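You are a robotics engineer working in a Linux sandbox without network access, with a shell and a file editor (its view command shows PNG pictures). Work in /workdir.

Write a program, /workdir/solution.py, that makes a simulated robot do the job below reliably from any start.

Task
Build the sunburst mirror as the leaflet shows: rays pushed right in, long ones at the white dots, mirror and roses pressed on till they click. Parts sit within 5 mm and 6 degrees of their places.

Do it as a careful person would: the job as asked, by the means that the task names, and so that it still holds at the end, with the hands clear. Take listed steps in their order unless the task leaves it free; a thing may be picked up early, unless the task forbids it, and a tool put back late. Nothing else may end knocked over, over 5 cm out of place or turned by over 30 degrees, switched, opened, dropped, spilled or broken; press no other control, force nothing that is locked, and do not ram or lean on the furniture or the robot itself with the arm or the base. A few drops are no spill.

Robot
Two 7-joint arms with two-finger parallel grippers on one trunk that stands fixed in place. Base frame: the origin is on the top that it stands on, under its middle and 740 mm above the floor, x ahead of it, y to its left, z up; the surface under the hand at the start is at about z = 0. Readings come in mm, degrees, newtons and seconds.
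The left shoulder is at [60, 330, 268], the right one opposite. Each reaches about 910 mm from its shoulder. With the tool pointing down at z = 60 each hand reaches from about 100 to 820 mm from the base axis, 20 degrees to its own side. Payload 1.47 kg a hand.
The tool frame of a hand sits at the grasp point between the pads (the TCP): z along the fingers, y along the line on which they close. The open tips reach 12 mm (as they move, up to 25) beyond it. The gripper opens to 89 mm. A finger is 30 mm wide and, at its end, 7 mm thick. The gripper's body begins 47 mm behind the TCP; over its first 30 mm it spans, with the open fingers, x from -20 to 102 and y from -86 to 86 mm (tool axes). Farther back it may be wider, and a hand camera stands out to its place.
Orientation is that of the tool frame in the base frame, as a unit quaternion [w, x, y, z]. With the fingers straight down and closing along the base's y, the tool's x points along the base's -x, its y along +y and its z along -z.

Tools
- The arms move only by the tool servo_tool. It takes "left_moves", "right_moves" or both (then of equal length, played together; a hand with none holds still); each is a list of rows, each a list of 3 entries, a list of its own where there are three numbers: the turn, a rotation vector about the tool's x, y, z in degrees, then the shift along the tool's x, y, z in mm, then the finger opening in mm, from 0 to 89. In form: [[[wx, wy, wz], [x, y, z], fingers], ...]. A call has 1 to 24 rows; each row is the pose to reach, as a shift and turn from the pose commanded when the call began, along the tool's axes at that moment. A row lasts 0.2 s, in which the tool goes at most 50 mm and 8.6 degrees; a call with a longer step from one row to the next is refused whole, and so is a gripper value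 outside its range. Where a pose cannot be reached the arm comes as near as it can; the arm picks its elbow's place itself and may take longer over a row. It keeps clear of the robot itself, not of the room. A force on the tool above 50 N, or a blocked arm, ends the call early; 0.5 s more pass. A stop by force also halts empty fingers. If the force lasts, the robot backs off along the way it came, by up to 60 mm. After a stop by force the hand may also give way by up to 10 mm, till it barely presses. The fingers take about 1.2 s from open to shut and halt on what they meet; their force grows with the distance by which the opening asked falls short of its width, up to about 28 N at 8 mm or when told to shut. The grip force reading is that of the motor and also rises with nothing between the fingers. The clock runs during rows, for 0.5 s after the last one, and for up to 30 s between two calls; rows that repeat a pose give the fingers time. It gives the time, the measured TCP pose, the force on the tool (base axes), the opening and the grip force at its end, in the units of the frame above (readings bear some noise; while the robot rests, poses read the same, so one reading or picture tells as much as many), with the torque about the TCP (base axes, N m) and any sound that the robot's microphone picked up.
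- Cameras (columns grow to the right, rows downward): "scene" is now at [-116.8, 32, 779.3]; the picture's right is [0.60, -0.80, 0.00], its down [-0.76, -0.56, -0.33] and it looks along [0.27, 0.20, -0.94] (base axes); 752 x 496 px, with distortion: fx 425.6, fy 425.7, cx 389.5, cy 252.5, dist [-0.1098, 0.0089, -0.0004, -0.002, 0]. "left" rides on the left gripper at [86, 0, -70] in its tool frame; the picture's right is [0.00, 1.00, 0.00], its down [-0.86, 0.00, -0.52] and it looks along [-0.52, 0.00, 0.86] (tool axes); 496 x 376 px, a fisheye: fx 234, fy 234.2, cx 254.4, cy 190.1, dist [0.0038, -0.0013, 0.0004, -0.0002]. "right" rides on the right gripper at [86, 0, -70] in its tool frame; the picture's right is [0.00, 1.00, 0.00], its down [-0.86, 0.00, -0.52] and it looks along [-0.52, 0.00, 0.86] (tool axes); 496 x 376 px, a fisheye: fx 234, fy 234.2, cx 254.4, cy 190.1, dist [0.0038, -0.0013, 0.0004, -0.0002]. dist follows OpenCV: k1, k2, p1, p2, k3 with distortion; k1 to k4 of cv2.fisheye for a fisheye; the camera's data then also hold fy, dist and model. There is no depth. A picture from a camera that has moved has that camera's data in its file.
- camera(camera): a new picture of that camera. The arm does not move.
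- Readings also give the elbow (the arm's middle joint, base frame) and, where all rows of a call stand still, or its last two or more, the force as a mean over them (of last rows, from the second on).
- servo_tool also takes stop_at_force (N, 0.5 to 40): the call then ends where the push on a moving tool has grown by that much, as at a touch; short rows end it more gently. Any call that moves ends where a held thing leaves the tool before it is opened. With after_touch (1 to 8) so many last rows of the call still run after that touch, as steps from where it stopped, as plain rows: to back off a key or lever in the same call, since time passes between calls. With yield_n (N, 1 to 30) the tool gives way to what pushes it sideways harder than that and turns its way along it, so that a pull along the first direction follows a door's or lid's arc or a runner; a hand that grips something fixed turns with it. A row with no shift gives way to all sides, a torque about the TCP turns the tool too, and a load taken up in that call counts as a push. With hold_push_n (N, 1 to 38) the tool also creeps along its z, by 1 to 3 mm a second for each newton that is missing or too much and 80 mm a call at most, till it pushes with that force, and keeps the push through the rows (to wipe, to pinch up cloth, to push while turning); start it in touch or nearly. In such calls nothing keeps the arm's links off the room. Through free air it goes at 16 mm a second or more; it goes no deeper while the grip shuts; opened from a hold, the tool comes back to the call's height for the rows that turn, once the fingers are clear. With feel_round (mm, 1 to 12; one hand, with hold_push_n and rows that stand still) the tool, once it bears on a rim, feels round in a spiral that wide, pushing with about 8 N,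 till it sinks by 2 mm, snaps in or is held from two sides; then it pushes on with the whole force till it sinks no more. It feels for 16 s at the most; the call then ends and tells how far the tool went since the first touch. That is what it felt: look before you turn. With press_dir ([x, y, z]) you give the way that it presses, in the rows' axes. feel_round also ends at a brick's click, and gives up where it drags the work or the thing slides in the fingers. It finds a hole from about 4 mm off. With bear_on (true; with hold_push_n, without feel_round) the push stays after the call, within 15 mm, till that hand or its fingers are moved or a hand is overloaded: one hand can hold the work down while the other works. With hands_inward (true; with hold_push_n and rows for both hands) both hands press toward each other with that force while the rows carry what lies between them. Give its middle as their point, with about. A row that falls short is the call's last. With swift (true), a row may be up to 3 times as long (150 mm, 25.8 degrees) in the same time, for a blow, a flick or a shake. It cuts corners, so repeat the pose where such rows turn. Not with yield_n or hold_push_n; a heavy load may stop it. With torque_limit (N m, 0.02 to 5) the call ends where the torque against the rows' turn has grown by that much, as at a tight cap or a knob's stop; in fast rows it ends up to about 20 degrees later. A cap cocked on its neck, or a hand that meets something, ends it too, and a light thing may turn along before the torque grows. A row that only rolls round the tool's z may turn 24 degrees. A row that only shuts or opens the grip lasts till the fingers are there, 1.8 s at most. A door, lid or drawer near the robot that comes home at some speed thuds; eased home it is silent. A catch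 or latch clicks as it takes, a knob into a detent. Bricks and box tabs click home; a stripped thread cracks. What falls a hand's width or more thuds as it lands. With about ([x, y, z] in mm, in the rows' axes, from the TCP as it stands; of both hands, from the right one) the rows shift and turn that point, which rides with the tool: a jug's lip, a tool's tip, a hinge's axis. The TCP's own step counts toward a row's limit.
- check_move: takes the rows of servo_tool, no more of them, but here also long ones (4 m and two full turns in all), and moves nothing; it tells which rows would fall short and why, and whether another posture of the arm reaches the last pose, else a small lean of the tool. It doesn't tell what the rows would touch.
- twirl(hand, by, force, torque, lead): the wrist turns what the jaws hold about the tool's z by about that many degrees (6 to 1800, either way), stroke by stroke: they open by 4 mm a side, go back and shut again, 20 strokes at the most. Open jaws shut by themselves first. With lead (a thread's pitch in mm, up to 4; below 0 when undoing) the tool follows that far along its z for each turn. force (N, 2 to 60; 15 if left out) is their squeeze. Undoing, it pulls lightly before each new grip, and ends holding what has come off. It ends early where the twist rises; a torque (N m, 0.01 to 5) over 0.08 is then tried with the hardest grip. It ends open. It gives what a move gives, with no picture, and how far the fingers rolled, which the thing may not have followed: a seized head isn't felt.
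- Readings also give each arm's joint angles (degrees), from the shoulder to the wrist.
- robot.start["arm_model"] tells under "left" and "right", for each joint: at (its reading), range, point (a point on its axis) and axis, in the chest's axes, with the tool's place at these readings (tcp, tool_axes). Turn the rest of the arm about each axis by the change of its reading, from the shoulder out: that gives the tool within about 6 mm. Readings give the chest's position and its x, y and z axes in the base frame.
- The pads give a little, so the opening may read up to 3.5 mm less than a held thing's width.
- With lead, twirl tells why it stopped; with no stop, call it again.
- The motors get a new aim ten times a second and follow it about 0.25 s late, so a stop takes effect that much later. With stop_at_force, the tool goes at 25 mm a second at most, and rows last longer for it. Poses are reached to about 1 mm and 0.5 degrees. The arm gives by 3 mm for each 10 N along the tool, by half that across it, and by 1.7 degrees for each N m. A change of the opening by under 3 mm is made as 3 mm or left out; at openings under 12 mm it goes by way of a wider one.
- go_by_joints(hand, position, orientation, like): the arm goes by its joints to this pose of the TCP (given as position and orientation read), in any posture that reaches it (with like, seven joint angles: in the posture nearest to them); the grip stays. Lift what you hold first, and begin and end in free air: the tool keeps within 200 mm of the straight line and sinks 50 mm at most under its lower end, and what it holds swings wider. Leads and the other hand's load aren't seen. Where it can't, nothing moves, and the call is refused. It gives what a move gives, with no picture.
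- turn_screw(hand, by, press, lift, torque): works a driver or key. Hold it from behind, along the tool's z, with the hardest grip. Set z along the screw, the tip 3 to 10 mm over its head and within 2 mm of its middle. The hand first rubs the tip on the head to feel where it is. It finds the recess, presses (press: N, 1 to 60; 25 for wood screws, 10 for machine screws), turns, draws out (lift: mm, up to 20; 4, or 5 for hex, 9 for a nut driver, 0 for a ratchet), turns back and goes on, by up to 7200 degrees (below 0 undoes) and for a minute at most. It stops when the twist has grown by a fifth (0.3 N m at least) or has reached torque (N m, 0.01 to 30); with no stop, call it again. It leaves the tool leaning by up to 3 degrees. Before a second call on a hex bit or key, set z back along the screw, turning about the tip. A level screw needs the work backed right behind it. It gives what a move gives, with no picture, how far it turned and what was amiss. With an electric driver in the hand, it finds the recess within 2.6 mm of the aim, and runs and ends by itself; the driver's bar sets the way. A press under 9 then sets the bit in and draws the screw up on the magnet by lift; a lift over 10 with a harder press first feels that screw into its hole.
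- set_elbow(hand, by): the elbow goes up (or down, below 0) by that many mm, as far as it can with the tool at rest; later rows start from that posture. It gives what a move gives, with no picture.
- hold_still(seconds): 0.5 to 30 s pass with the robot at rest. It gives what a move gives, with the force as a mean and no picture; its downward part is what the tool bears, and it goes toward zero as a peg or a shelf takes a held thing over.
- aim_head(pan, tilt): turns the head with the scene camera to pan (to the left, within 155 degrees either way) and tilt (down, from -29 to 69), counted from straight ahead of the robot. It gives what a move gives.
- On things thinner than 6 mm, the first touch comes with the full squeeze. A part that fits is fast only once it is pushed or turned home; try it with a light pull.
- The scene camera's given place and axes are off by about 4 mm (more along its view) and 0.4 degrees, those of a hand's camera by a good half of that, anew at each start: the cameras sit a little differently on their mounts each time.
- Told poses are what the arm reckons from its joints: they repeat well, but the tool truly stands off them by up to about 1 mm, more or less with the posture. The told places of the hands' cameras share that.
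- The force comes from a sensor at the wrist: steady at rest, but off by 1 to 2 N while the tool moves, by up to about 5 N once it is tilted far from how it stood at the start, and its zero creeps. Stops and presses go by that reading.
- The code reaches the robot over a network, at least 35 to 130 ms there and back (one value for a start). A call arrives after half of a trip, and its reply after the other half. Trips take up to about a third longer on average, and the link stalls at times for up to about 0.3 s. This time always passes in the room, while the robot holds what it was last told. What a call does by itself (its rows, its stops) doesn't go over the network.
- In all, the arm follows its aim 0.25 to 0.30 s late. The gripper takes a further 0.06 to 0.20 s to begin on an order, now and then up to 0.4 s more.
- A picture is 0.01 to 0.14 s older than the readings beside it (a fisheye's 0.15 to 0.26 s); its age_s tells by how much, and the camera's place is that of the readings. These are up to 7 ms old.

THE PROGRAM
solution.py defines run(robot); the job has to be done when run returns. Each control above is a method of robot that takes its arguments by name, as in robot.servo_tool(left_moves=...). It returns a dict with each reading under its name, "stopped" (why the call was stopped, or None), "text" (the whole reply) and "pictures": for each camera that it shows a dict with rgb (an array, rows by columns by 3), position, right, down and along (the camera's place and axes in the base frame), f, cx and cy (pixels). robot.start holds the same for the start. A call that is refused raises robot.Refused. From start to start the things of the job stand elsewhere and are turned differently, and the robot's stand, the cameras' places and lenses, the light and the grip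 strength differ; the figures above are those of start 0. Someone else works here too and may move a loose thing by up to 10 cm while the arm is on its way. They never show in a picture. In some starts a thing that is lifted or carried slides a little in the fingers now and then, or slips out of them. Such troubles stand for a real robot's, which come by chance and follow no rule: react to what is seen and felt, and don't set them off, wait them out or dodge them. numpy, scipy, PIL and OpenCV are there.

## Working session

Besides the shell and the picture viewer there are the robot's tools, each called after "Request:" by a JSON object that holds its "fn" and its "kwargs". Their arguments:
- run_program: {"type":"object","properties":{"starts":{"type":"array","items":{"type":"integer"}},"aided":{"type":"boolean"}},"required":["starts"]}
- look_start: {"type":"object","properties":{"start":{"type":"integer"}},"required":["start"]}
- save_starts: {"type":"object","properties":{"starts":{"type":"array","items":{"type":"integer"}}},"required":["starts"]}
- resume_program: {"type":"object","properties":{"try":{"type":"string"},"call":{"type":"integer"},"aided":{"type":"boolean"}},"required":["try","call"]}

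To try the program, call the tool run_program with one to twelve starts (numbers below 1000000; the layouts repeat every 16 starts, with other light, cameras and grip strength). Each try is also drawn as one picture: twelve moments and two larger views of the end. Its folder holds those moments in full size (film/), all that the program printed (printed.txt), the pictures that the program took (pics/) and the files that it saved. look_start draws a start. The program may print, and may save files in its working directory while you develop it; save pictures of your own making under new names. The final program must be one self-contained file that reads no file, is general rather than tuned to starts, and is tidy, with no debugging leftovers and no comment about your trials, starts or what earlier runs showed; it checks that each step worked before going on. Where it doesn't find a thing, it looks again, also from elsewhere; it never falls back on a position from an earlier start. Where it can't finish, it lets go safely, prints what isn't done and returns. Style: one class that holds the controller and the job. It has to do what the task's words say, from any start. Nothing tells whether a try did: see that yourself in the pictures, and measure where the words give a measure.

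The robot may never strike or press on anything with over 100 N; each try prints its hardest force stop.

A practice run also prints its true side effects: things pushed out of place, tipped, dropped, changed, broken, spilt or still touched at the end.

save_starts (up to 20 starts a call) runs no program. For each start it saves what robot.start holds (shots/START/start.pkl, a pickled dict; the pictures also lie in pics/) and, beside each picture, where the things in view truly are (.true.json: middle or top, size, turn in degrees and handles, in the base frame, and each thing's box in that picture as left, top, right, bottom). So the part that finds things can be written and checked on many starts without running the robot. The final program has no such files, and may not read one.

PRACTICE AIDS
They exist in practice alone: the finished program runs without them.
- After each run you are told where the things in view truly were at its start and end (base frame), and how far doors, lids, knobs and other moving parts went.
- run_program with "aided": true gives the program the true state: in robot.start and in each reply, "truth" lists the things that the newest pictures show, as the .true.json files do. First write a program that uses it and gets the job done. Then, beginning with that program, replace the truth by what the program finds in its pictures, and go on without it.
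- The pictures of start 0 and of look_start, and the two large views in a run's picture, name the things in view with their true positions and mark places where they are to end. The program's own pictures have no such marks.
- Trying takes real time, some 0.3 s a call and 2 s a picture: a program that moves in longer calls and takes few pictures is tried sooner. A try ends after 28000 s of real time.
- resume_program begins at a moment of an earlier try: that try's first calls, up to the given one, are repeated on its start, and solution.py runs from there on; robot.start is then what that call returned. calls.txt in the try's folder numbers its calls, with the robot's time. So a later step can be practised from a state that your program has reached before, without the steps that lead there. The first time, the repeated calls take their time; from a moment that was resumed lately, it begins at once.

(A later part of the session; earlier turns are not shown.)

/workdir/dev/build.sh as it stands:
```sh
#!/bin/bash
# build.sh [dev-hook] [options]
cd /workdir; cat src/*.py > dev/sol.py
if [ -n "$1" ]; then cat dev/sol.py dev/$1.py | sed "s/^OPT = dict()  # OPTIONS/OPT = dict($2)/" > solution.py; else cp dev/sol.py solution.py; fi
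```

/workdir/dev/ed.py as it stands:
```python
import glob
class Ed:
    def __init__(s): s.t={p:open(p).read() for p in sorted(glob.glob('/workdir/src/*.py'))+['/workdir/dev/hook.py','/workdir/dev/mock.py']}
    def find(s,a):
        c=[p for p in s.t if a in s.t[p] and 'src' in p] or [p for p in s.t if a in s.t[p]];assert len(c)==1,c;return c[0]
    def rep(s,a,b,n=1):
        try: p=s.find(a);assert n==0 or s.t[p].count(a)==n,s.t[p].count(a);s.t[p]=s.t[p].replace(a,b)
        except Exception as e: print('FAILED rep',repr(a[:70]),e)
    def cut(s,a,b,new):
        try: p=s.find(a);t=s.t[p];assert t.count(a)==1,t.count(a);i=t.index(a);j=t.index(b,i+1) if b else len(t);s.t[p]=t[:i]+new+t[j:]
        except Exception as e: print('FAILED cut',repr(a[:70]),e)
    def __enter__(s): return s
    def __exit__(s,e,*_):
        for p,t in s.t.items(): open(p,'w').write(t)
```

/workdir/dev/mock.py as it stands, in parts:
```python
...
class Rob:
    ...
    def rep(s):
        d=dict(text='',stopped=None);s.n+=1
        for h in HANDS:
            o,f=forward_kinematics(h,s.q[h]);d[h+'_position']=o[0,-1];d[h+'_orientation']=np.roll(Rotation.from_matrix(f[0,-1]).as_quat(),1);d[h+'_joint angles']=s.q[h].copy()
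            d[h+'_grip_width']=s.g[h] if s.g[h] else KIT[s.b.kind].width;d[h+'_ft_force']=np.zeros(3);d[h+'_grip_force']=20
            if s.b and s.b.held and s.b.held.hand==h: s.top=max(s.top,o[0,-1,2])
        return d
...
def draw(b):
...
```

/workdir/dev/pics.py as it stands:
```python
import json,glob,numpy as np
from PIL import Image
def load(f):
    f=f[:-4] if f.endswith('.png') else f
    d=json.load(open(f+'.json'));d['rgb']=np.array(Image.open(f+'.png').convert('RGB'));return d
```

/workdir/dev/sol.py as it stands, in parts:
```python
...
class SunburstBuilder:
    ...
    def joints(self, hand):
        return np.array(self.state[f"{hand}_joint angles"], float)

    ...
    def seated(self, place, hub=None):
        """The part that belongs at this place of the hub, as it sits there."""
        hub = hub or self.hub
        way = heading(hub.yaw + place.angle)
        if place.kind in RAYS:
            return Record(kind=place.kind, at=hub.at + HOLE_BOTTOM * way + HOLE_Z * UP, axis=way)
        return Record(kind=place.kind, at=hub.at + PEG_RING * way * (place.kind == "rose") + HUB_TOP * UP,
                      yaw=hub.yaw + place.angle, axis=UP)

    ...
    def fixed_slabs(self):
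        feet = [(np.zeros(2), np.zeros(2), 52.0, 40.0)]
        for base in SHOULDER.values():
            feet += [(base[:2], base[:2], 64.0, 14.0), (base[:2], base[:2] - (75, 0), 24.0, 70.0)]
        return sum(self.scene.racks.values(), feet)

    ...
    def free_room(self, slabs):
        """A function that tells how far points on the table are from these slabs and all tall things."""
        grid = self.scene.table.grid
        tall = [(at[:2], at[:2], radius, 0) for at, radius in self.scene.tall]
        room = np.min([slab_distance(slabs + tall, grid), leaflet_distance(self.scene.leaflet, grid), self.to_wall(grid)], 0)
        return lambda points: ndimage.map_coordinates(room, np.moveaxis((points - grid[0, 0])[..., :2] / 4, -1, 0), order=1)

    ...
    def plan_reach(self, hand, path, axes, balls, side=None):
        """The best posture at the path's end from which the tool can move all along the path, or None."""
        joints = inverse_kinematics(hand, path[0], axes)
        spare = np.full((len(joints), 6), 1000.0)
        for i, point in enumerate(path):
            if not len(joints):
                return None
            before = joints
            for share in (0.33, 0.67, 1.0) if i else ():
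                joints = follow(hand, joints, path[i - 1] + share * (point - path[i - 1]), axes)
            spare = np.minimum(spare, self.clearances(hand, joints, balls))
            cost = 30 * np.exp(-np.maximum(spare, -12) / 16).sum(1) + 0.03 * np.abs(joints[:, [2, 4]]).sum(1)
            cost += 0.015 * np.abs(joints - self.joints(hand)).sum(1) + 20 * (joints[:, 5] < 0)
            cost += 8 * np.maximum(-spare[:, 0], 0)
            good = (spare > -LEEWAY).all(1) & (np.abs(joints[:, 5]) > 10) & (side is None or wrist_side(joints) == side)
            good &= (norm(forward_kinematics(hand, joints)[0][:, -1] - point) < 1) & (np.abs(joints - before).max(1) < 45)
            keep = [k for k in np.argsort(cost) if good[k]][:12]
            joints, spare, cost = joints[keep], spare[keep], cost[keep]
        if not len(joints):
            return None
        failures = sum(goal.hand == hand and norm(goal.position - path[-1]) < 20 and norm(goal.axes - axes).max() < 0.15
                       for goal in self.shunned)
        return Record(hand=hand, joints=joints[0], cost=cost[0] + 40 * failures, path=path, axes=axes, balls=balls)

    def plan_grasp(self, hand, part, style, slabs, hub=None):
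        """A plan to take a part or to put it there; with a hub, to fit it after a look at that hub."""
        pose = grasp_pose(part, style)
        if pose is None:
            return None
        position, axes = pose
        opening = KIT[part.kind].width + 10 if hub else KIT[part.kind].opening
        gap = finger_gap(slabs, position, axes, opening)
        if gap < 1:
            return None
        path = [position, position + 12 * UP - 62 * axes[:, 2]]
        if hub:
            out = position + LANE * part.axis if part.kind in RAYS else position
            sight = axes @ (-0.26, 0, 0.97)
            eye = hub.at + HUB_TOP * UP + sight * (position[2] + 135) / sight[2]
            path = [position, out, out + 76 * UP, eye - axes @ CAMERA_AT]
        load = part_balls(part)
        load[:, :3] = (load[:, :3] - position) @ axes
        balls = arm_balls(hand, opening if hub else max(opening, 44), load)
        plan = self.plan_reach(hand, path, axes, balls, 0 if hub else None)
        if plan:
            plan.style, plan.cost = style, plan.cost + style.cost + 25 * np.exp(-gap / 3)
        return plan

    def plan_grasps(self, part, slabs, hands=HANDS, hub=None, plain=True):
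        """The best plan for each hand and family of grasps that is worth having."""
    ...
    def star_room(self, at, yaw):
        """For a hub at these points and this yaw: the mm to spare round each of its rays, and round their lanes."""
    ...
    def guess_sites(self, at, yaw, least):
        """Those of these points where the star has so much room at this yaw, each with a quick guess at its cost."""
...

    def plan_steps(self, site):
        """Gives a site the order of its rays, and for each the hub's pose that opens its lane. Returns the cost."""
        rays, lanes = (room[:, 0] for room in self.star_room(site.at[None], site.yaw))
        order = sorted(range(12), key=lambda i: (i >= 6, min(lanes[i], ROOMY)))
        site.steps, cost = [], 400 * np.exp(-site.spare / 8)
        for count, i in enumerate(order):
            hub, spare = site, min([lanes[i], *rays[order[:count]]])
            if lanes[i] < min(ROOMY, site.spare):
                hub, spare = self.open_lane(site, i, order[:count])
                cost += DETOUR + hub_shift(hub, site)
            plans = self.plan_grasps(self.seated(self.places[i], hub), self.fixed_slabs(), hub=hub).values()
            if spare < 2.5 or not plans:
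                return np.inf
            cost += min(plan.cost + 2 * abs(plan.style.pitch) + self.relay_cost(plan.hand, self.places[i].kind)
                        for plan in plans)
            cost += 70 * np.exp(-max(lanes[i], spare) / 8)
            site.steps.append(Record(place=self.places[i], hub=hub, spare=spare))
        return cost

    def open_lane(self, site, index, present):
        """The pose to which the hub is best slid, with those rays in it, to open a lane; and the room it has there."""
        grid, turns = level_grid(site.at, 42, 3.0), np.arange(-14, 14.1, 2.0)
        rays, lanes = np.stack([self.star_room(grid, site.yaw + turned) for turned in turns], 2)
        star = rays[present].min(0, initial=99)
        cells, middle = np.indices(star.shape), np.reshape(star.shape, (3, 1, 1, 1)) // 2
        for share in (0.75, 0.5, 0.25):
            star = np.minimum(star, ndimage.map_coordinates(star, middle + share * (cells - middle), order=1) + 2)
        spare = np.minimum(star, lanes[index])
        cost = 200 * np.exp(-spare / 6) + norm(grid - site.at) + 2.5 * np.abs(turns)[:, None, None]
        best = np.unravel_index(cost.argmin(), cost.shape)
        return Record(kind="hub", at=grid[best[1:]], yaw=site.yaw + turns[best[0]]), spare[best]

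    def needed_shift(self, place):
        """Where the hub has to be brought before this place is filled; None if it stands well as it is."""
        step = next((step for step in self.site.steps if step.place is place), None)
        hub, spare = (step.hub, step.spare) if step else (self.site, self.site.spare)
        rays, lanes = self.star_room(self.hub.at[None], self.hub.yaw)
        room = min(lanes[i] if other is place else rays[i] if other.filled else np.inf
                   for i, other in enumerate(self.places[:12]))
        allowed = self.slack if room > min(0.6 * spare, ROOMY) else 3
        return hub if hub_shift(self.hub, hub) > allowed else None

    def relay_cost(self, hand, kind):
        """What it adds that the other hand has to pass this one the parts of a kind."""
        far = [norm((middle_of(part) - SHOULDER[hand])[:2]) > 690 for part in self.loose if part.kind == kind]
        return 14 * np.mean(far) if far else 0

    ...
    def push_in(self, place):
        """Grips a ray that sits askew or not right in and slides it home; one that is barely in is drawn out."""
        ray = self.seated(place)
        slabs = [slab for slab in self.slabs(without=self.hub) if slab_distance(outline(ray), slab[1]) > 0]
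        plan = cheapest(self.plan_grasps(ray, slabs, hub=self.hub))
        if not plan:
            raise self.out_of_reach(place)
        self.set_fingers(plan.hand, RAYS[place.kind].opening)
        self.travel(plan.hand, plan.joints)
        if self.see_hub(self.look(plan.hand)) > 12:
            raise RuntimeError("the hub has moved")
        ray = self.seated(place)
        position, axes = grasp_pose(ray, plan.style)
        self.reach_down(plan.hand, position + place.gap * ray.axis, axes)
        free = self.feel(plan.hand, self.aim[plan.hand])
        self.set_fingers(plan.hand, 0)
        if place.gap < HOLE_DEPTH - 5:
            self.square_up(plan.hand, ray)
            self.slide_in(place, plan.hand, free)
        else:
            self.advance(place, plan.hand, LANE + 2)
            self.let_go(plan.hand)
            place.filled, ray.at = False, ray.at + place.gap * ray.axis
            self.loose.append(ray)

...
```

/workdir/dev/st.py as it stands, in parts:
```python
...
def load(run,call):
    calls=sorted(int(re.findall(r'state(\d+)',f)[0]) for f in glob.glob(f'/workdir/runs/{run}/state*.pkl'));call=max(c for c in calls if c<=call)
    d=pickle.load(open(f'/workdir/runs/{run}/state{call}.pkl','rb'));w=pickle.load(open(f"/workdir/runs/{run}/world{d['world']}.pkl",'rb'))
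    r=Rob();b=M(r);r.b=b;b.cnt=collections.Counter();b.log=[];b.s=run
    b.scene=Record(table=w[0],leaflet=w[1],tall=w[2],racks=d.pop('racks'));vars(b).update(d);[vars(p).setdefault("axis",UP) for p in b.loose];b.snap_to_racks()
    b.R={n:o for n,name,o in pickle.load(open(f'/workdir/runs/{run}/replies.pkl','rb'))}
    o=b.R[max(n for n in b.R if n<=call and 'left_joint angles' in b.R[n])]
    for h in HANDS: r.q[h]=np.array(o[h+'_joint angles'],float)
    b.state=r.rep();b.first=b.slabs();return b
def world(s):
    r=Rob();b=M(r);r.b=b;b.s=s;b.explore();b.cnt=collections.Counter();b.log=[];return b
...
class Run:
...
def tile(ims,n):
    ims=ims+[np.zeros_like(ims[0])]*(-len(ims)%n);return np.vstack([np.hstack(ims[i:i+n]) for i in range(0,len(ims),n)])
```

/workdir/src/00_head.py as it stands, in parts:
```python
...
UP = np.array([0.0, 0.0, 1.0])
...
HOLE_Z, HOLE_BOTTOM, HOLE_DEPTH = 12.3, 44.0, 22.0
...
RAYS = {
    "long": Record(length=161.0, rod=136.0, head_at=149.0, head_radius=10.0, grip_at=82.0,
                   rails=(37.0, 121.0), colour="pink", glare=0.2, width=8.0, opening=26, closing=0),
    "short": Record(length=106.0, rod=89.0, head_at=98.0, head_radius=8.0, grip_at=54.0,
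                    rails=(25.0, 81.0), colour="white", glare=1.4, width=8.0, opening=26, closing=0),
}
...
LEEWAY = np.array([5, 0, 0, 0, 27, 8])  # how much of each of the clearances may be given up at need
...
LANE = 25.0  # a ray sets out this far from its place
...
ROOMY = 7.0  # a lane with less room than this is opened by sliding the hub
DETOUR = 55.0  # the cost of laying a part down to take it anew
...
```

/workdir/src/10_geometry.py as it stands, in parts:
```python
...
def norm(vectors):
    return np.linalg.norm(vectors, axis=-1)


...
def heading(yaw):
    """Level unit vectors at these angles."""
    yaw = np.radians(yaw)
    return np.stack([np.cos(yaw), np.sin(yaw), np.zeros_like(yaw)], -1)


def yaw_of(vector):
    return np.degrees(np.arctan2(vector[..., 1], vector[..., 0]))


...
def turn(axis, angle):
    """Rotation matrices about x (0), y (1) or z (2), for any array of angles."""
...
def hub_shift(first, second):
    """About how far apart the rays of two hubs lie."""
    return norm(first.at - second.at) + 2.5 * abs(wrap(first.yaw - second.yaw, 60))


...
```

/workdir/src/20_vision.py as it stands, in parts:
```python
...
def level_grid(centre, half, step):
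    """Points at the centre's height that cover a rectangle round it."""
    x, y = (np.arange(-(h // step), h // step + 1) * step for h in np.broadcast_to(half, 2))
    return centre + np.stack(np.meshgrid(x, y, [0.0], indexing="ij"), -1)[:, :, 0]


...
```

View /tmp/a.png

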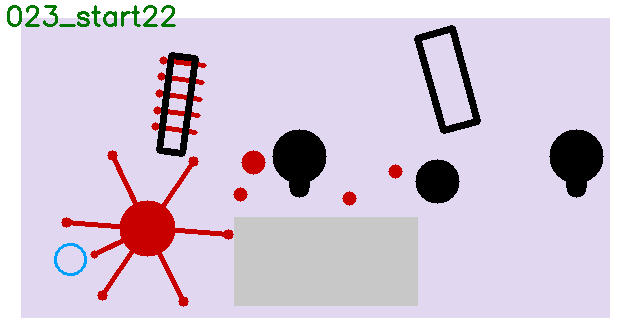

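```bash
cd /workdir; cat > /tmp/e3.py <<'EOF'
import sys;sys.path.insert(0,'/workdir/dev')
from ed import Ed
with Ed() as e:
    e.rep("        return Record(hand=hand, joints=joints[0], cost=cost[0] + 40 * failures, path=path, axes=axes, balls=balls)",
"""        return Record(hand=hand, joints=joints[0], cost=cost[0] + 40 * failures, spare=(spare[0] + LEEWAY).min(),
                      path=path, axes=axes, balls=balls)""")
    e.rep("            out = position + LANE * part.axis if part.kind in RAYS else position","            out = position + part.way_in * part.axis if part.kind in RAYS else position")
    e.rep("            return Record(kind=place.kind, at=hub.at + HOLE_BOTTOM * way + HOLE_Z * UP, axis=way)","            return Record(kind=place.kind, at=hub.at + HOLE_BOTTOM * way + HOLE_Z * UP, axis=way, way_in=LANE)")
    e.rep("""        ray = self.seated(place)
        slabs = [slab for""","""        ray = self.seated(place)
        ray.way_in = place.gap if place.gap < HOLE_DEPTH - 5 else LANE
        slabs = [slab for""")
    e.cut("    def plan_steps(self, site):","    def needed_shift(self, place):",'''    def plan_steps(self, site):
        """Gives a site its steps and returns their cost. Rays for which the hub must be slid go first of their kind."""
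        rays, lanes = (room[:, 0] for room in self.star_room(site.at[None], site.yaw))
        steps = [lanes[i] >= min(ROOMY, site.spare) and self.plan_step(i, site, lanes[i]) for i in range(12)]
        order = sorted(range(12), key=lambda i: (i >= 6, bool(steps[i]), min(lanes[i], ROOMY)))
        cost = 400 * np.exp(-site.spare / 8)
        for count, i in enumerate(order):
            if steps[i]:
                steps[i].spare = min([lanes[i], *rays[order[:count]]])
            else:
                steps[i] = self.open_lane(site, i, order[:count])
                if not steps[i]:
                    return np.inf
                cost += DETOUR + hub_shift(steps[i].hub, site)
        site.steps = [steps[i] for i in order]
        return cost + sum(step.cost for step in steps)

    def plan_step(self, index, hub, spare):
        """The step of fitting a ray with the hub at this pose; None unless there is reach to spare."""
        place = self.places[index]
        costs = [plan.cost + 2 * abs(plan.style.pitch) + self.relay_cost(plan.hand, place.kind)
                 for plan in self.plan_grasps(self.seated(place, hub), self.fixed_slabs(), hub=hub).values()
                 if plan.spare > 4]
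        return costs and Record(place=place, hub=hub, spare=spare, cost=min(costs) + 70 * np.exp(-spare / 8))

    def open_lane(self, site, index, present):
        """The step of fitting a ray after the hub, with those others in it, is slid to make room; or None."""
        grid, turns = level_grid(site.at, 42, 3.0), np.arange(-14, 14.1, 2.0)
        rays, lanes = np.stack([self.star_room(grid, site.yaw + turned) for turned in turns], 2)
        star = rays[present].min(0, initial=99)
        cells, middle = np.indices(star.shape), np.reshape(star.shape, (3, 1, 1, 1)) // 2
        for share in (0.75, 0.5, 0.25):
            star = np.minimum(star, ndimage.map_coordinates(star, middle + share * (cells - middle), order=1) + 2)
        spare = np.minimum(star, lanes[index])
        cost = 200 * np.exp(-spare / 6) + norm(grid - site.at) + 2.5 * np.abs(turns)[:, None, None]
        cost[spare < 2.5] = np.inf
        for _ in range(10):
            best = np.unravel_index(cost.argmin(), cost.shape)
            hub = Record(kind="hub", at=grid[best[1:]], yaw=site.yaw + turns[best[0]])
            step = cost[best] < np.inf and self.plan_step(index, hub, spare[best])
            if step:
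                return step
            cost[norm(grid - hub.at) + 2.5 * np.abs(turns - turns[best[0]])[:, None, None] < 10] = np.inf
        return None

''')
EOF
dev/py /tmp/e3.py; dev/build.sh; cat dev/mockall.sh; time dev/mockall.sh
```

```text
#!/bin/bash
cd /workdir; export OMP_NUM_THREADS=1 OPENBLAS_NUM_THREADS=1
L=${@:-$(seq 0 15)}
echo $L | tr ' ' '\n' | xargs -P2 -I{} sh -c 'python3 dev/mock.py {} > /tmp/mock{}.txt 2>&1'
for i in $L; do uniq /tmp/mock$i.txt | tail -n 4 | sed "s/  */ /g; s/\. / /g; s/\.\]/]/g; s/\[ /[/g; s/array//; s/'//g; s/aside_//g; s/ at \([0-9]*\) degrees/\1/g" | cut -c1-260; done
Looking again: the fingers missed a part (rose).
Not fitted: rose0, rose120, rose240.
0 (([344., 680]), np.float64(1.0), 84, 48) {hub: 1, long: 1, trouble: 1} l7 l96 l18 l8 l38 l14 l13 l7 l6 l6 l11 l9 l8 l3 calls 346 worst [8 -0 29 4 50 3] top 159 t 11 34
Looking again: the fingers missed a part (rose).
Not fitted: rose0, rose120, rose240.
1 (([-68., -792]), np.float64(3.0), 94, 32) {hub: 1, short: 1, trouble: 1} r37 r8 r10 r8 r9 r16 r9 r5 r7 r8 r10 r9 r8 r38 calls 324 worst [22 8 38 30 58 10] top 163 t 10 34
Looking again: the fingers missed a part (rose).
Not fitted: rose0, rose120, rose240.
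2 (([346., 322]), np.float64(14.0), 407, 35) {long: 1, hub: 1, short: 4, mirror: 1, trouble: 1} l15 l23 l9 l23 l58 r7 r8 l12 l15 l28 r16 r9 l14 l16 calls 418 worst [4 10 51 14 50 -33] top 173 t 16 53
Looking again: the fingers missed a part (rose).
Not fitted: rose0, rose120, rose240.
3 (([368., -558]), np.float64(32.0), 215, 30) {hub: 1, trouble: 1} r7 r13 r19 r15 r10 r12 r14 r28 r33 r49 r7 r50 r55 r32 calls 323 worst [24 10 5 6 52 -4] top 170 t 13 31
Looking again: the fingers missed a part (rose).
Not fitted: long0, long60, long120, long180, long240, long300, short30, short90, short150, short210, short270, short330, mirror0, rose0, rose120, rose240.
4 (([-68., 704]), np.float64(32.0), 665, 16) {short: 1, trouble: 1} calls 33 worst [103 111 23 54 67 46] top 109 t 32 36
Looking again: the fingers missed a part (rose).
Not fitted: rose0, rose120, rose240.
5 (([214., -676]), np.float64(13.0), 169, 27) {short: 3, hub: 1, trouble: 1} r7 r6 r17 r15 r8 r8 r14 r9 r34 r35 r33 r7 r8 r9 calls 352 worst [9 11 44 152 52 3] top 169 t 11 36
Looking again: the fingers missed a part (rose).
Not fitted: rose0, rose120, rose240.
6 (([-10., 778]), np.float64(48.0), 697, 4) {short: 2, hub: 4, mirror: 1, trouble: 1} l43 l30 l15 l5 l20 l9 l8 l5 l11 l29 l5 l9 l8 l4 calls 382 worst [5 4 67 60 52 4] top 315 t 30 58
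Looking again: the fingers missed a part (rose).
Not fitted: long0, long60, long120, long180, long240, long300, short30, short90, short150, short210, short270, short330, mirror0, rose0, rose120, rose240.
7 (([-22., -740]), np.float64(1.0), 142, 31) {trouble: 1} calls 19 worst [62 163 176 127 67 17] top 0 t 11 12
Looking again: there is no room to build.
nosite
Looking again: the fingers missed a part (rose).
Not fitted: long0, long60, long120, long180, long240, long300, short30, short90, short150, short210, short270, short330, mirror0, rose0, rose120, rose240.
9 (([270., -686]), np.float64(16.0), 218, 19) {short: 2, trouble: 1} calls 45 worst [29 127 120 278 79 21] top 106 t 15 21
Looking again: the fingers missed a part (rose).
Not fitted: rose0, rose120, rose240.
10 (([390., -528]), np.float64(43.0), 286, 28) {short: 1, mirror: 1, hub: 1, long: 1, trouble: 1} r37 r13 r22 r27 r9 r23 r22 r16 r16 r10 r5 r9 r13 r4 calls 346 worst [35 10 20 16 50 3] top 170 t 13 33
Looking again: the fingers missed a part (rose).
Not fitted: long0, long60, long120, long180, long240, long300, short30, short90, short150, short210, short270, short330, mirror0, rose0, rose120, rose240.
11 (([-64., -794]), np.float64(0.0), 88, 35) {trouble: 1} calls 19 worst [65 162 97 169 67 19] top 0 t 10 12
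Looking again: the fingers missed a part (rose).
Not fitted: long0, long60, long120, long180, long240, long300, short30, short90, short150, short210, short270, short330, mirror0, rose0, rose120, rose240.
12 (([406., 300]), np.float64(9.0), 470, 18) {long: 2, trouble: 1} calls 62 worst [31 66 10 180 96 21] top 151 t 19 27
Looking again: the fingers missed a part (rose).
Not fitted: long0, long60, long120, long180, long240, long300, short30, short90, short150, short210, short270, short330, mirror0, rose0, rose120, rose240.
13 (([24., 720]), np.float64(-2.0), 861, 7) {short: 3, trouble: 1} calls 58 worst [57 114 139 114 81 18] top 109 t 38 46
Looking again: the fingers missed a part (rose).
Not fitted: long0, long60, long120, long180, long240, long300, short30, short90, short150, short210, short270, short330, mirror0, rose0, rose120, rose240.
14 (([126., 734]), np.float64(18.0), 155, 24) {short: 2, trouble: 1} calls 50 worst [52 137 78 123 96 10] top 109 t 9 14
Looking again: the fingers missed a part (rose).
Not fitted: rose0, rose120, rose240.
15 (([254., -788]), np.float64(36.0), 403, 12) {short: 2, hub: 4, trouble: 1} r37 r21 r5 r6 r7 r5 r8 r2 r6 r5 r6 r14 r7 r9 calls 392 worst [9 0 36 124 90 21] top 169 t 13 39
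real	4m19.778s
user	7m59.706s
sys	0m18.284s
```

```bash
cd /workdir; sed -i "s/s.g\[h\] if s.g\[h\] else KIT/s.g[h] if s.g[h] not in (0,28) else KIT/" dev/mock.py; cat > /tmp/p2.py <<'EOF'
import sys;sys.path.insert(0,'/workdir/dev')
from st import *
np.set_printoptions(precision=1)
for d in sorted(glob.glob('/workdir/runs/02[123]_*')):
    try: R=Run(d.split('/')[-1])
    except Exception: continue
    for n,l in R.L:
        if l.startswith('SETHUB'):
            rows=[]
            for k in range(n,n+22):
                T=R.R.get(k,{}).get('truth') or []
                H=[t for t in T if 'hub' in t['name']]
                if not H: continue
                h=np.array(H[0]['centre'])
                rays=sorted((round(float(yaw_of(t['centre']-h))/10),round(float(norm((t['centre']-h)[:2]))-(124.5 if 'long' in t['name'] else 97),1),t['tilt'],round(float(t['centre'][2]-h[2]+16.5-12.3),1)) for t in T if 'ray' in t['name'] and 'rack' not in t['name'] and norm((t['centre']-h)[:2])<140)
                if rays and h[2]>25: rows.append((k,float(h[2]),H[0]['tilt'],[r[1:] for r in rays]))
            if rows:
                print(d[-11:],*rows[0]);print(' '*11,*rows[-1])
EOF
dev/py /tmp/p2.py | cut -c1-220; cat /tmp/d7.py
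```

```text
022_start18 115 131.0 0 [(-17.2, 0, -108.8)]
 115 131.0 0 [(-17.2, 0, -108.8)]
022_start21 148 94.0 0 [(27.5, 0, -71.8)]
 148 94.0 0 [(27.5, 0, -71.8)]
022_start22 93 128.0 9 [(1.0, 0, -105.8), (23.4, 0, -105.8)]
 93 128.0 9 [(1.0, 0, -105.8), (23.4, 0, -105.8)]
022_start25 239 128.0 3 [(-10.5, 0, -105.8)]
 239 128.0 3 [(-10.5, 0, -105.8)]
022_start26 107 128.0 2 [(-60.7, 0, -105.8), (-20.7, 0, -105.8)]
 107 128.0 2 [(-60.7, 0, -105.8), (-20.7, 0, -105.8)]
022_start28 128 91.0 0 [(-8.9, 2, -79.8), (-15.9, 2, -79.8)]
 129 138.0 0 [(4.0, 2, -126.8), (-60.1, 2, -126.8)]
023_start17 99 70.0 6 [(10.1, 0, -47.8)]
 99 70.0 6 [(10.1, 0, -47.8)]
023_start18 146 114.0 0 [(2.6, 0, -91.8)]
 146 114.0 0 [(2.6, 0, -91.8)]
023_start20 334 36.0 0 [(1.4, 2, -1.8), (0.7, 3, -2.8), (1.7, 7, -8.8), (4.8, 3, -2.8), (6.1, 8, -8.8)]
 335 35.0 0 [(1.2, 2, -1.8), (1.6, 3, -2.8), (1.4, 7, -7.8), (4.6, 3, -2.8), (6.1, 8, -8.8)]
023_start22 95 74.0 8 [(36.8, 0, -51.8), (18.8, 0, -51.8), (13.5, 0, -51.8), (21.4, 0, -51.8)]
 95 74.0 8 [(36.8, 0, -51.8), (18.8, 0, -51.8), (13.5, 0, -51.8), (21.4, 0, -51.8)]
023_start22 227 36.0 0 [(0.9, 5, -5.8)]
 228 36.0 0 [(1.9, 5, -5.8)]
023_start22 534 35.0 0 [(1.4, 3, -1.8), (2.1, 7, -6.8), (0.1, 3, -1.8), (2.5, 8, -8.8), (1.9, 4, -3.8), (3.6, 8, -9.8)]
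 535 36.0 0 [(2.0, 2, -1.8), (2.4, 6, -6.8), (0.1, 2, -1.8), (2.9, 7, -8.8), (2.2, 3, -2.8), (3.6, 8, -9.8)]
023_start22 586 36.0 0 [(0.4, 2, -1.8), (2.2, 6, -6.8), (0.9, 2, -1.8), (3.9, 8, -9.8), (5.1, 4, -4.8), (6.4, 8, -5.8), (5.7, 9, -11.8)]
 587 36.0 0 [(1.2, 2, -1.8), (2.0, 5, -5.8), (0.6, 2, -1.8), (3.0, 8, -9.8), (4.9, 4, -4.8), (5.9, 8, -5.8), (5.1, 9, -11.8)]
023_start23 98 82.0 5 [(-10.8, 0, -59.8)]
 98 82.0 5 [(-10.8, 0, -59.8)]
023_start28 125 91.0 0 [(-19.1, 2, -79.8)]
 126 56.0 7 [(-8.8, 2, -44.8), (-14.3, 0, -33.8)]
023_start28 393 35.0 0 [(0.8, 3, -2.8), (3.9, 8, -9.8), (4.6, 3, -2.8), (2.6, 6, -6.8), (0.8, 2, -0.8), (2.3, 7, -7.8)]
 394 35.0 0 [(1.1, 3, -1.8), (4.9, 8, -9.8), (5.0, 3, -2.8), (2.6, 6, -6.8), (0.1, 2, -1.8), (1.4, 7, -7.8)]
023_start29 210 35.0 0 [(2.8, 8, -9.8)]
 211 36.0 0 [(2.3, 8, -9.8)]
023_start29 569 35.0 0 [(-0.3, 90, -1.8), (1.4, 7, -8.8), (3.0, 7, -8.8), (2.6, 2, -1.8), (1.1, 4, -4.8)]
 570 35.0 0 [(0.1, 90, -1.8), (1.6, 7, -8.8), (4.2, 8, -8.8), (2.7, 2, -1.8), (1.2, 5, -5.8)]
023_start30 87 72.0 8 [(35.4, 0, -49.8), (19.3, 0, -49.8), (15.1, 0, -49.8), (24.5, 0, -49.8)]
 88 88.0 6 [(41.5, 0, -65.8), (15.7, 0, -65.8), (0.0, 0, -65.8), (0.7, 0, -65.8), (-21.3, 2, -77.8)]
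from st import *
def best(b):
    b.scene.room=b.free_room(b.fixed_slabs())
    grid=b.scene.table.grid[::2,::2]
    S=[s for yaw in range(0,60,4) for s in b.guess_sites(grid,yaw,-4)]
    if not S: return None
    g=min(S,key=lambda s:s.guess)
    f=[site for yaw in g.yaw+np.arange(-2,2.1,1.0) for site in b.guess_sites(level_grid(g.at,6,2.0),yaw,-4)]
    g=min(f,key=lambda s:s.guess)
    rays,lanes=(r[:,0] for r in b.star_room(g.at[None],g.yaw))
    return f"{g.at[:2]}{g.yaw:.0f} g{g.guess:.0f} r{rays.min():.0f} {np.sort(lanes)[:3]}"
for s in map(int,sys.argv[1:]):
    b=world(s);print(s,'as is',best(b));base=dict(b.scene.racks);out=[]
    for k,r in base.items():
        u=(r[0][1]-r[0][0]);a0=yaw_of(u)
        for a in range(0,360,45):
            d=40*heading(a0+a)[:2]
            b.scene.racks={**base,k:[(x+d,y+d,*z) for x,y,*z in r]}
            out.append((best(b),k,a))
    b.scene.racks=base;t0=b.scene.tall
    for a in range(0,360,45):
        b.scene.tall=[(at+40*heading(a),r) for at,r in t0];out.append((best(b),'vase',a))
    out=[o for o in out if o[0]]
    out.sort(key=lambda o:float(o[0].split(' g')[1].split()[0]))
    for o in out[:5]: print('   ',*o)
```

```bash
cd /workdir; cat > /tmp/p3.py <<'EOF'
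import sys;sys.path.insert(0,'/workdir/dev')
from st import *
first=True
for d in sorted(glob.glob('/workdir/runs/0*_*')):
    try: a=pickle.load(open(d+'/replies.pkl','rb'))
    except Exception: continue
    P=collections.defaultdict(list)
    for n,_,o in a:
        for t in o.get('truth') or []:
            if 'rack' in t['name'] and 'ray' != t['name'][-3:] or 'vase' in t['name'] or 'leaflet' in t['name']:
                k=(*t['centre'],t['yaw'])
                if not P[t['name']] or np.abs(np.subtract(k,P[t['name']][-1][1])).max()>2: P[t['name']].append((n,k))
                if first and 'rack' in t['name']: print(t);first=False
    for k,v in P.items():
        if len(v)>1: print(d[-11:],k,v[:4])
print(list(P))
EOF
dev/py /tmp/p3.py | cut -c1-330; grep -n "take short" runs/023_start28/log.txt | tail -2; cat /tmp/v2.py
```

```text
{'name': 'long ray rack', 'centre': [214.0, -624.0, 9.0], 'size': [96.0, 240.0, 18.0], 'yaw': 126.0, 'tilt': 0, 'foot_top_z': [0.0, 19.0]}
016_start13 long ray rack [(42, (241.0, -94.0, 9.0, 92.0)), (295, (238.0, -95.0, 9.0, 92.0))]
016_start13 short ray rack [(47, (235.0, 628.0, 9.0, 115.0)), (521, (232.0, 626.0, 9.0, 115.0))]
/016_start3 short ray rack [(70, (49.0, -540.0, 9.0, -85.0)), (430, (49.0, -537.0, 9.0, -86.0))]
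018_start10 long ray rack [(50, (174.0, 111.0, 9.0, -84.0)), (275, (177.0, 112.0, 9.0, -84.0))]
/021_start0 short ray rack [(40, (74.0, -141.0, 9.0, -94.0)), (664, (77.0, -141.0, 9.0, -94.0))]
/021_start0 long ray rack [(41, (62.0, 485.0, 9.0, -97.0)), (276, (65.0, 485.0, 9.0, -97.0))]
/021_start1 long ray rack [(32, (198.0, -596.0, 9.0, 100.0)), (165, (195.0, -597.0, 9.0, 100.0))]
/021_start1 short ray rack [(276, (214.0, 64.0, 9.0, 115.0)), (432, (211.0, 63.0, 9.0, 115.0))]
021_start10 long ray rack [(50, (174.0, 111.0, 9.0, -84.0)), (270, (177.0, 112.0, 9.0, -85.0))]
021_start10 short ray rack [(147, (104.0, -583.0, 9.0, -108.0)), (482, (108.0, -584.0, 9.0, -108.0))]
/021_start3 short ray rack [(67, (49.0, -540.0, 9.0, -85.0)), (760, (46.0, -539.0, 9.0, -86.0))]
/021_start7 short ray rack [(32, (290.0, 16.0, 9.0, 105.0)), (616, (287.0, 16.0, 9.0, 105.0))]
/021_start9 long ray rack [(49, (70.0, 176.0, 9.0, -81.0)), (318, (73.0, 177.0, 9.0, -81.0))]
022_start16 short ray rack [(40, (74.0, -141.0, 9.0, -94.0)), (536, (68.0, -141.0, 9.0, -94.0))]
022_start18 short ray rack [(54, (103.0, -520.0, 9.0, -119.0)), (666, (99.0, -518.0, 9.0, -120.0))]
022_start19 short ray rack [(65, (49.0, -540.0, 9.0, -85.0)), (729, (45.0, -539.0, 9.0, -86.0))]
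022_start20 long ray rack [(32, (231.0, -68.0, 9.0, 98.0)), (296, (213.0, -94.0, 9.0, 99.0))]
022_start21 long ray rack [(49, (109.0, 163.0, 9.0, -82.0)), (290, (113.0, 164.0, 9.0, -83.0))]
022_start21 short ray rack [(56, (61.0, -459.0, 9.0, -80.0)), (551, (64.0, -459.0, 9.0, -80.0))]
022_start22 long ray rack [(37, (240.0, -23.0, 9.0, 105.0)), (216, (243.0, -22.0, 9.0, 105.0))]
022_start26 long ray rack [(53, (174.0, 111.0, 9.0, -84.0)), (273, (177.0, 112.0, 9.0, -84.0))]
022_start26 short ray rack [(325, (105.0, -583.0, 9.0, -108.0)), (452, (108.0, -584.0, 9.0, -108.0))]
022_start28 long ray rack [(51, (152.0, 172.0, 9.0, -81.0)), (225, (149.0, 171.0, 9.0, -82.0)), (468, (145.0, 171.0, 9.0, -81.0))]
022_start31 long ray rack [(35, (189.0, 77.0, 9.0, -84.0)), (304, (186.0, 77.0, 9.0, -84.0))]
023_start16 long ray rack [(41, (62.0, 485.0, 9.0, -97.0)), (798, (58.0, 485.0, 9.0, -98.0))]
023_start17 long ray rack [(32, (198.0, -596.0, 9.0, 100.0)), (342, (199.0, -600.0, 9.0, 100.0))]
023_start17 short ray rack [(52, (214.0, 64.0, 9.0, 115.0)), (549, (211.0, 63.0, 9.0, 115.0))]
023_start17 leaflet [(56, (-208.0, -339.0, 133.0, 91.0)), (859, (-205.0, -342.0, 133.0, 90.0))]
023_start18 short ray rack [(102, (103.0, -520.0, 9.0, -119.0)), (648, (97.0, -517.0, 9.0, -119.0))]
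023_start19 long ray rack [(47, (81.0, 171.0, 9.0, -85.0)), (211, (84.0, 172.0, 9.0, -85.0))]
023_start20 long ray rack [(32, (231.0, -68.0, 9.0, 98.0)), (232, (234.0, -68.0, 9.0, 99.0))]
023_start22 long ray rack [(37, (240.0, -23.0, 9.0, 105.0)), (456, (243.0, -22.0, 9.0, 105.0))]
023_start25 long ray rack [(49, (70.0, 176.0, 9.0, -81.0)), (282, (66.0, 175.0, 9.0, -82.0))]
023_start26 long ray rack [(52, (174.0, 111.0, 9.0, -84.0)), (217, (177.0, 112.0, 9.0, -83.0))]
023_start28 long ray rack [(48, (152.0, 172.0, 9.0, -81.0)), (221, (149.0, 172.0, 9.0, -82.0)), (326, (146.0, 172.0, 9.0, -82.0))]
023_start28 short ray rack [(115, (196.0, -536.0, 9.0, -94.0)), (719, (192.0, -536.0, 9.0, -94.0))]
023_start29 long ray rack [(36, (241.0, -94.0, 9.0, 92.0)), (592, (244.0, -94.0, 9.0, 92.0))]
['short ray rack', 'bud vase', 'long ray rack', 'leaflet']
293: 656 1257.5  take short right [  93.3 -528.4   18. ] [0, 15, 0, 0] 45
298: 674 1289.3  take short left [ 212.  -100.     6.2] [0, 0, 0, 0] 28
import sys;sys.path.insert(0,'/workdir/dev')
from st import *
ims=[]
for a in sys.argv[1:]:
    run,n=a.split(':');R=Run(run);n=max(k for k in R.F if k<=int(n))
    im=cv2.imread(R.F[n]);im=cv2.resize(im,(660,500),interpolation=cv2.INTER_CUBIC);cv2.putText(im,f"{run} {n}",(5,20),0,0.6,(0,0,255),2);ims.append(im)
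cv2.imwrite('/tmp/v2.png',tile(ims,3 if len(ims)>4 else 2))
```

```bash
cd /workdir; dev/py /tmp/v2.py 023_start28:663 023_start22:66; grep -n "take long" runs/023_start22/log.txt | head -3; cat > /tmp/p4.py <<'EOF'
import sys;sys.path.insert(0,'/workdir/dev')
from st import *
cv2.imwrite('/tmp/a.png',tile([draw(world(s)) for s in (4,6,8,13,12,15)],2))
EOF
dev/py /tmp/p4.py
```

```text
54: 189  350.5  take long left [298.6  -9.   18. ] [0, 0, 0, 0] 35
79: 234  441.3  take long left [259.4 -19.5  18. ] [0, 0, 0, 0] 14
94: 261  494.1  take long left [222.  -29.7  18. ] [0, 0, 0, 0] 37
```

View /tmp/v2.png

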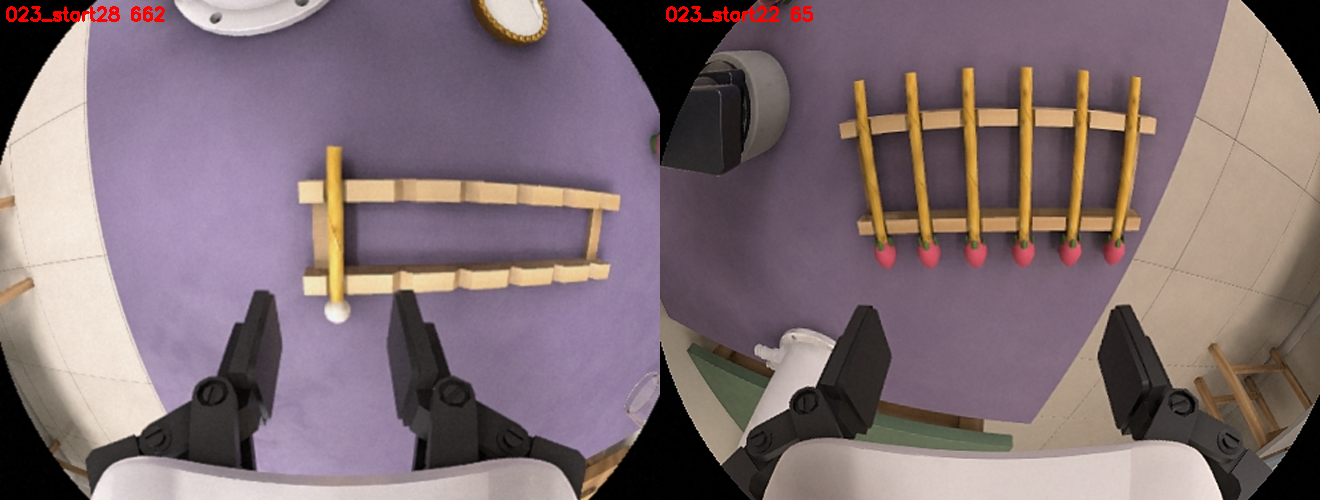

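View /tmp/a.png

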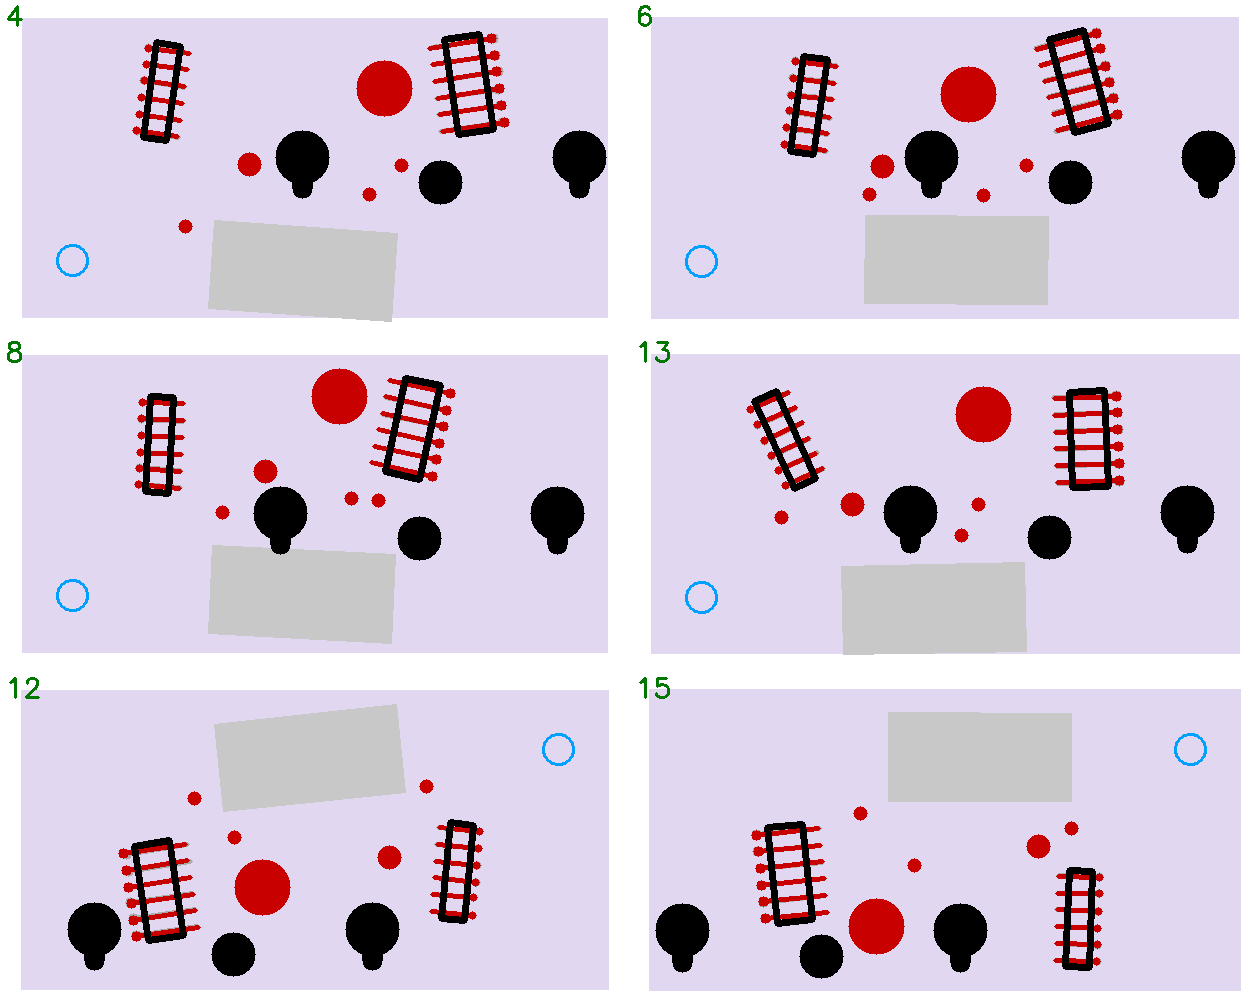

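```bash
cd /workdir; cat > /tmp/d8.py <<'EOF'
import sys;sys.path.insert(0,'/workdir/dev')
from st import *
def best(b):
    b.scene.room=b.free_room(b.fixed_slabs())
    grid=b.scene.table.grid[::2,::2]
    S=[s for yaw in range(0,60,4) for s in b.guess_sites(grid,yaw,-4)]
    if not S: return 9999,''
    g=min(S,key=lambda s:s.guess)
    f=[site for yaw in g.yaw+np.arange(-2,2.1,1.0) for site in b.guess_sites(level_grid(g.at,6,2.0),yaw,-4)]
    g=min(f,key=lambda s:s.guess)
    rays,lanes=(r[:,0] for r in b.star_room(g.at[None],g.yaw))
    return g.guess,f"{g.at[:2]}{g.yaw:.0f} r{rays.min():.0f} {np.sort(lanes)[:3]}"
for s in map(int,sys.argv[1:]):
    t=time.time();b=world(s);print(s,'as is',best(b));base=dict(b.scene.racks);out=[]
    for k,r in base.items():
        c=np.mean([x[:2] for x in r[:2]],(0,1));u=(r[0][1]-r[0][0]);a0=yaw_of(u)
        for a in range(0,360,45):
          for tt in (-20,0,20):
            d=35*heading(a0+a)[:2];R=turn(2,tt)[:2,:2]
            b.scene.racks={**base,k:[(R@(x-c)+c+d,R@(y-c)+c+d,*z) for x,y,*z in r]}
            out.append((*best(b),k,a,tt))
    out.sort(key=lambda o:o[0])
    for o in out[:4]: print('   ',round(o[0]),*o[1:])
    print(round(time.time()-t),'s')
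EOF
(dev/py /tmp/d8.py 4 6 8 > /tmp/o0 & dev/py /tmp/d8.py 13 12 15 > /tmp/o1; wait); cat /tmp/o0 /tmp/o1
```

```text
4 as is (np.float64(492.938626124763), '[-68 704]32 r16 [-7 -4 11]')
 134 [8 772]54 r24 [12 12 19] short 135 20
 151 [14 784]58 r20 [11 11 15] short 180 20
 178 [-40 712]35 r32 [10 11 19] short 180 -20
 213 [-48 704]32 r29 [9 11 13] short 135 -20
88 s
6 as is (np.float64(566.8998227246144), '[-92 690]14 r11 [-13 -13 9]')
 102 [-8 748]46 r30 [12 15 25] short 135 20
 128 [-2 762]50 r26 [12 13 22] short 180 20
 143 [40 782]24 r18 [11 12 13] short 90 20
 177 [-76 680]41 r25 [11 22 24] short 225 -20
87 s
8 as is (np.float64(1089.3967148047961), '[28 756]52 r2 [-12 -7 -4]')
 357 [48 722]48 r16 [-5 8 13] short 135 20
 415 [54 734]52 r12 [-8 6 12] short 180 20
 527 [38 716]45 r11 [-11 -0 9] short 90 20
 601 [-12 664]37 r14 [-10 -7 6] short 180 -20
85 s
13 as is (np.float64(399.32601339744065), '[226 170]50 r16 [-8 -3 16]')
 158 [44 714]54 r28 [7 11 16] short 135 20
 211 [24 690]55 r28 [5 11 13] short 90 20
 221 [50 728]53 r22 [0 12 13] short 135 0
 250 [-2 644]24 r25 [12 15 19] short 180 20
87 s
12 as is (np.float64(329.2934288276791), '[406 300]9 r18 [-4 -4 12]')
 118 [382 294]4 r33 [15 18 31] long 45 -20
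 129 [390 286]11 r30 [13 14 23] long 0 -20
 147 [386 296]7 r24 [13 15 19] long 90 -20
 148 [392 290]13 r25 [12 13 21] long 45 0
85 s
15 as is (np.float64(321.07865304255745), '[300 -778]49 r15 [8 12 13]')
 56 [226 -772]29 r28 [14 17 28] short 135 20
 65 [236 -776]25 r25 [12 23 25] short 90 20
 98 [232 -780]37 r21 [12 12 21] short 180 20
 114 [232 -784]28 r16 [11 13 16] short 90 0
95 s
```

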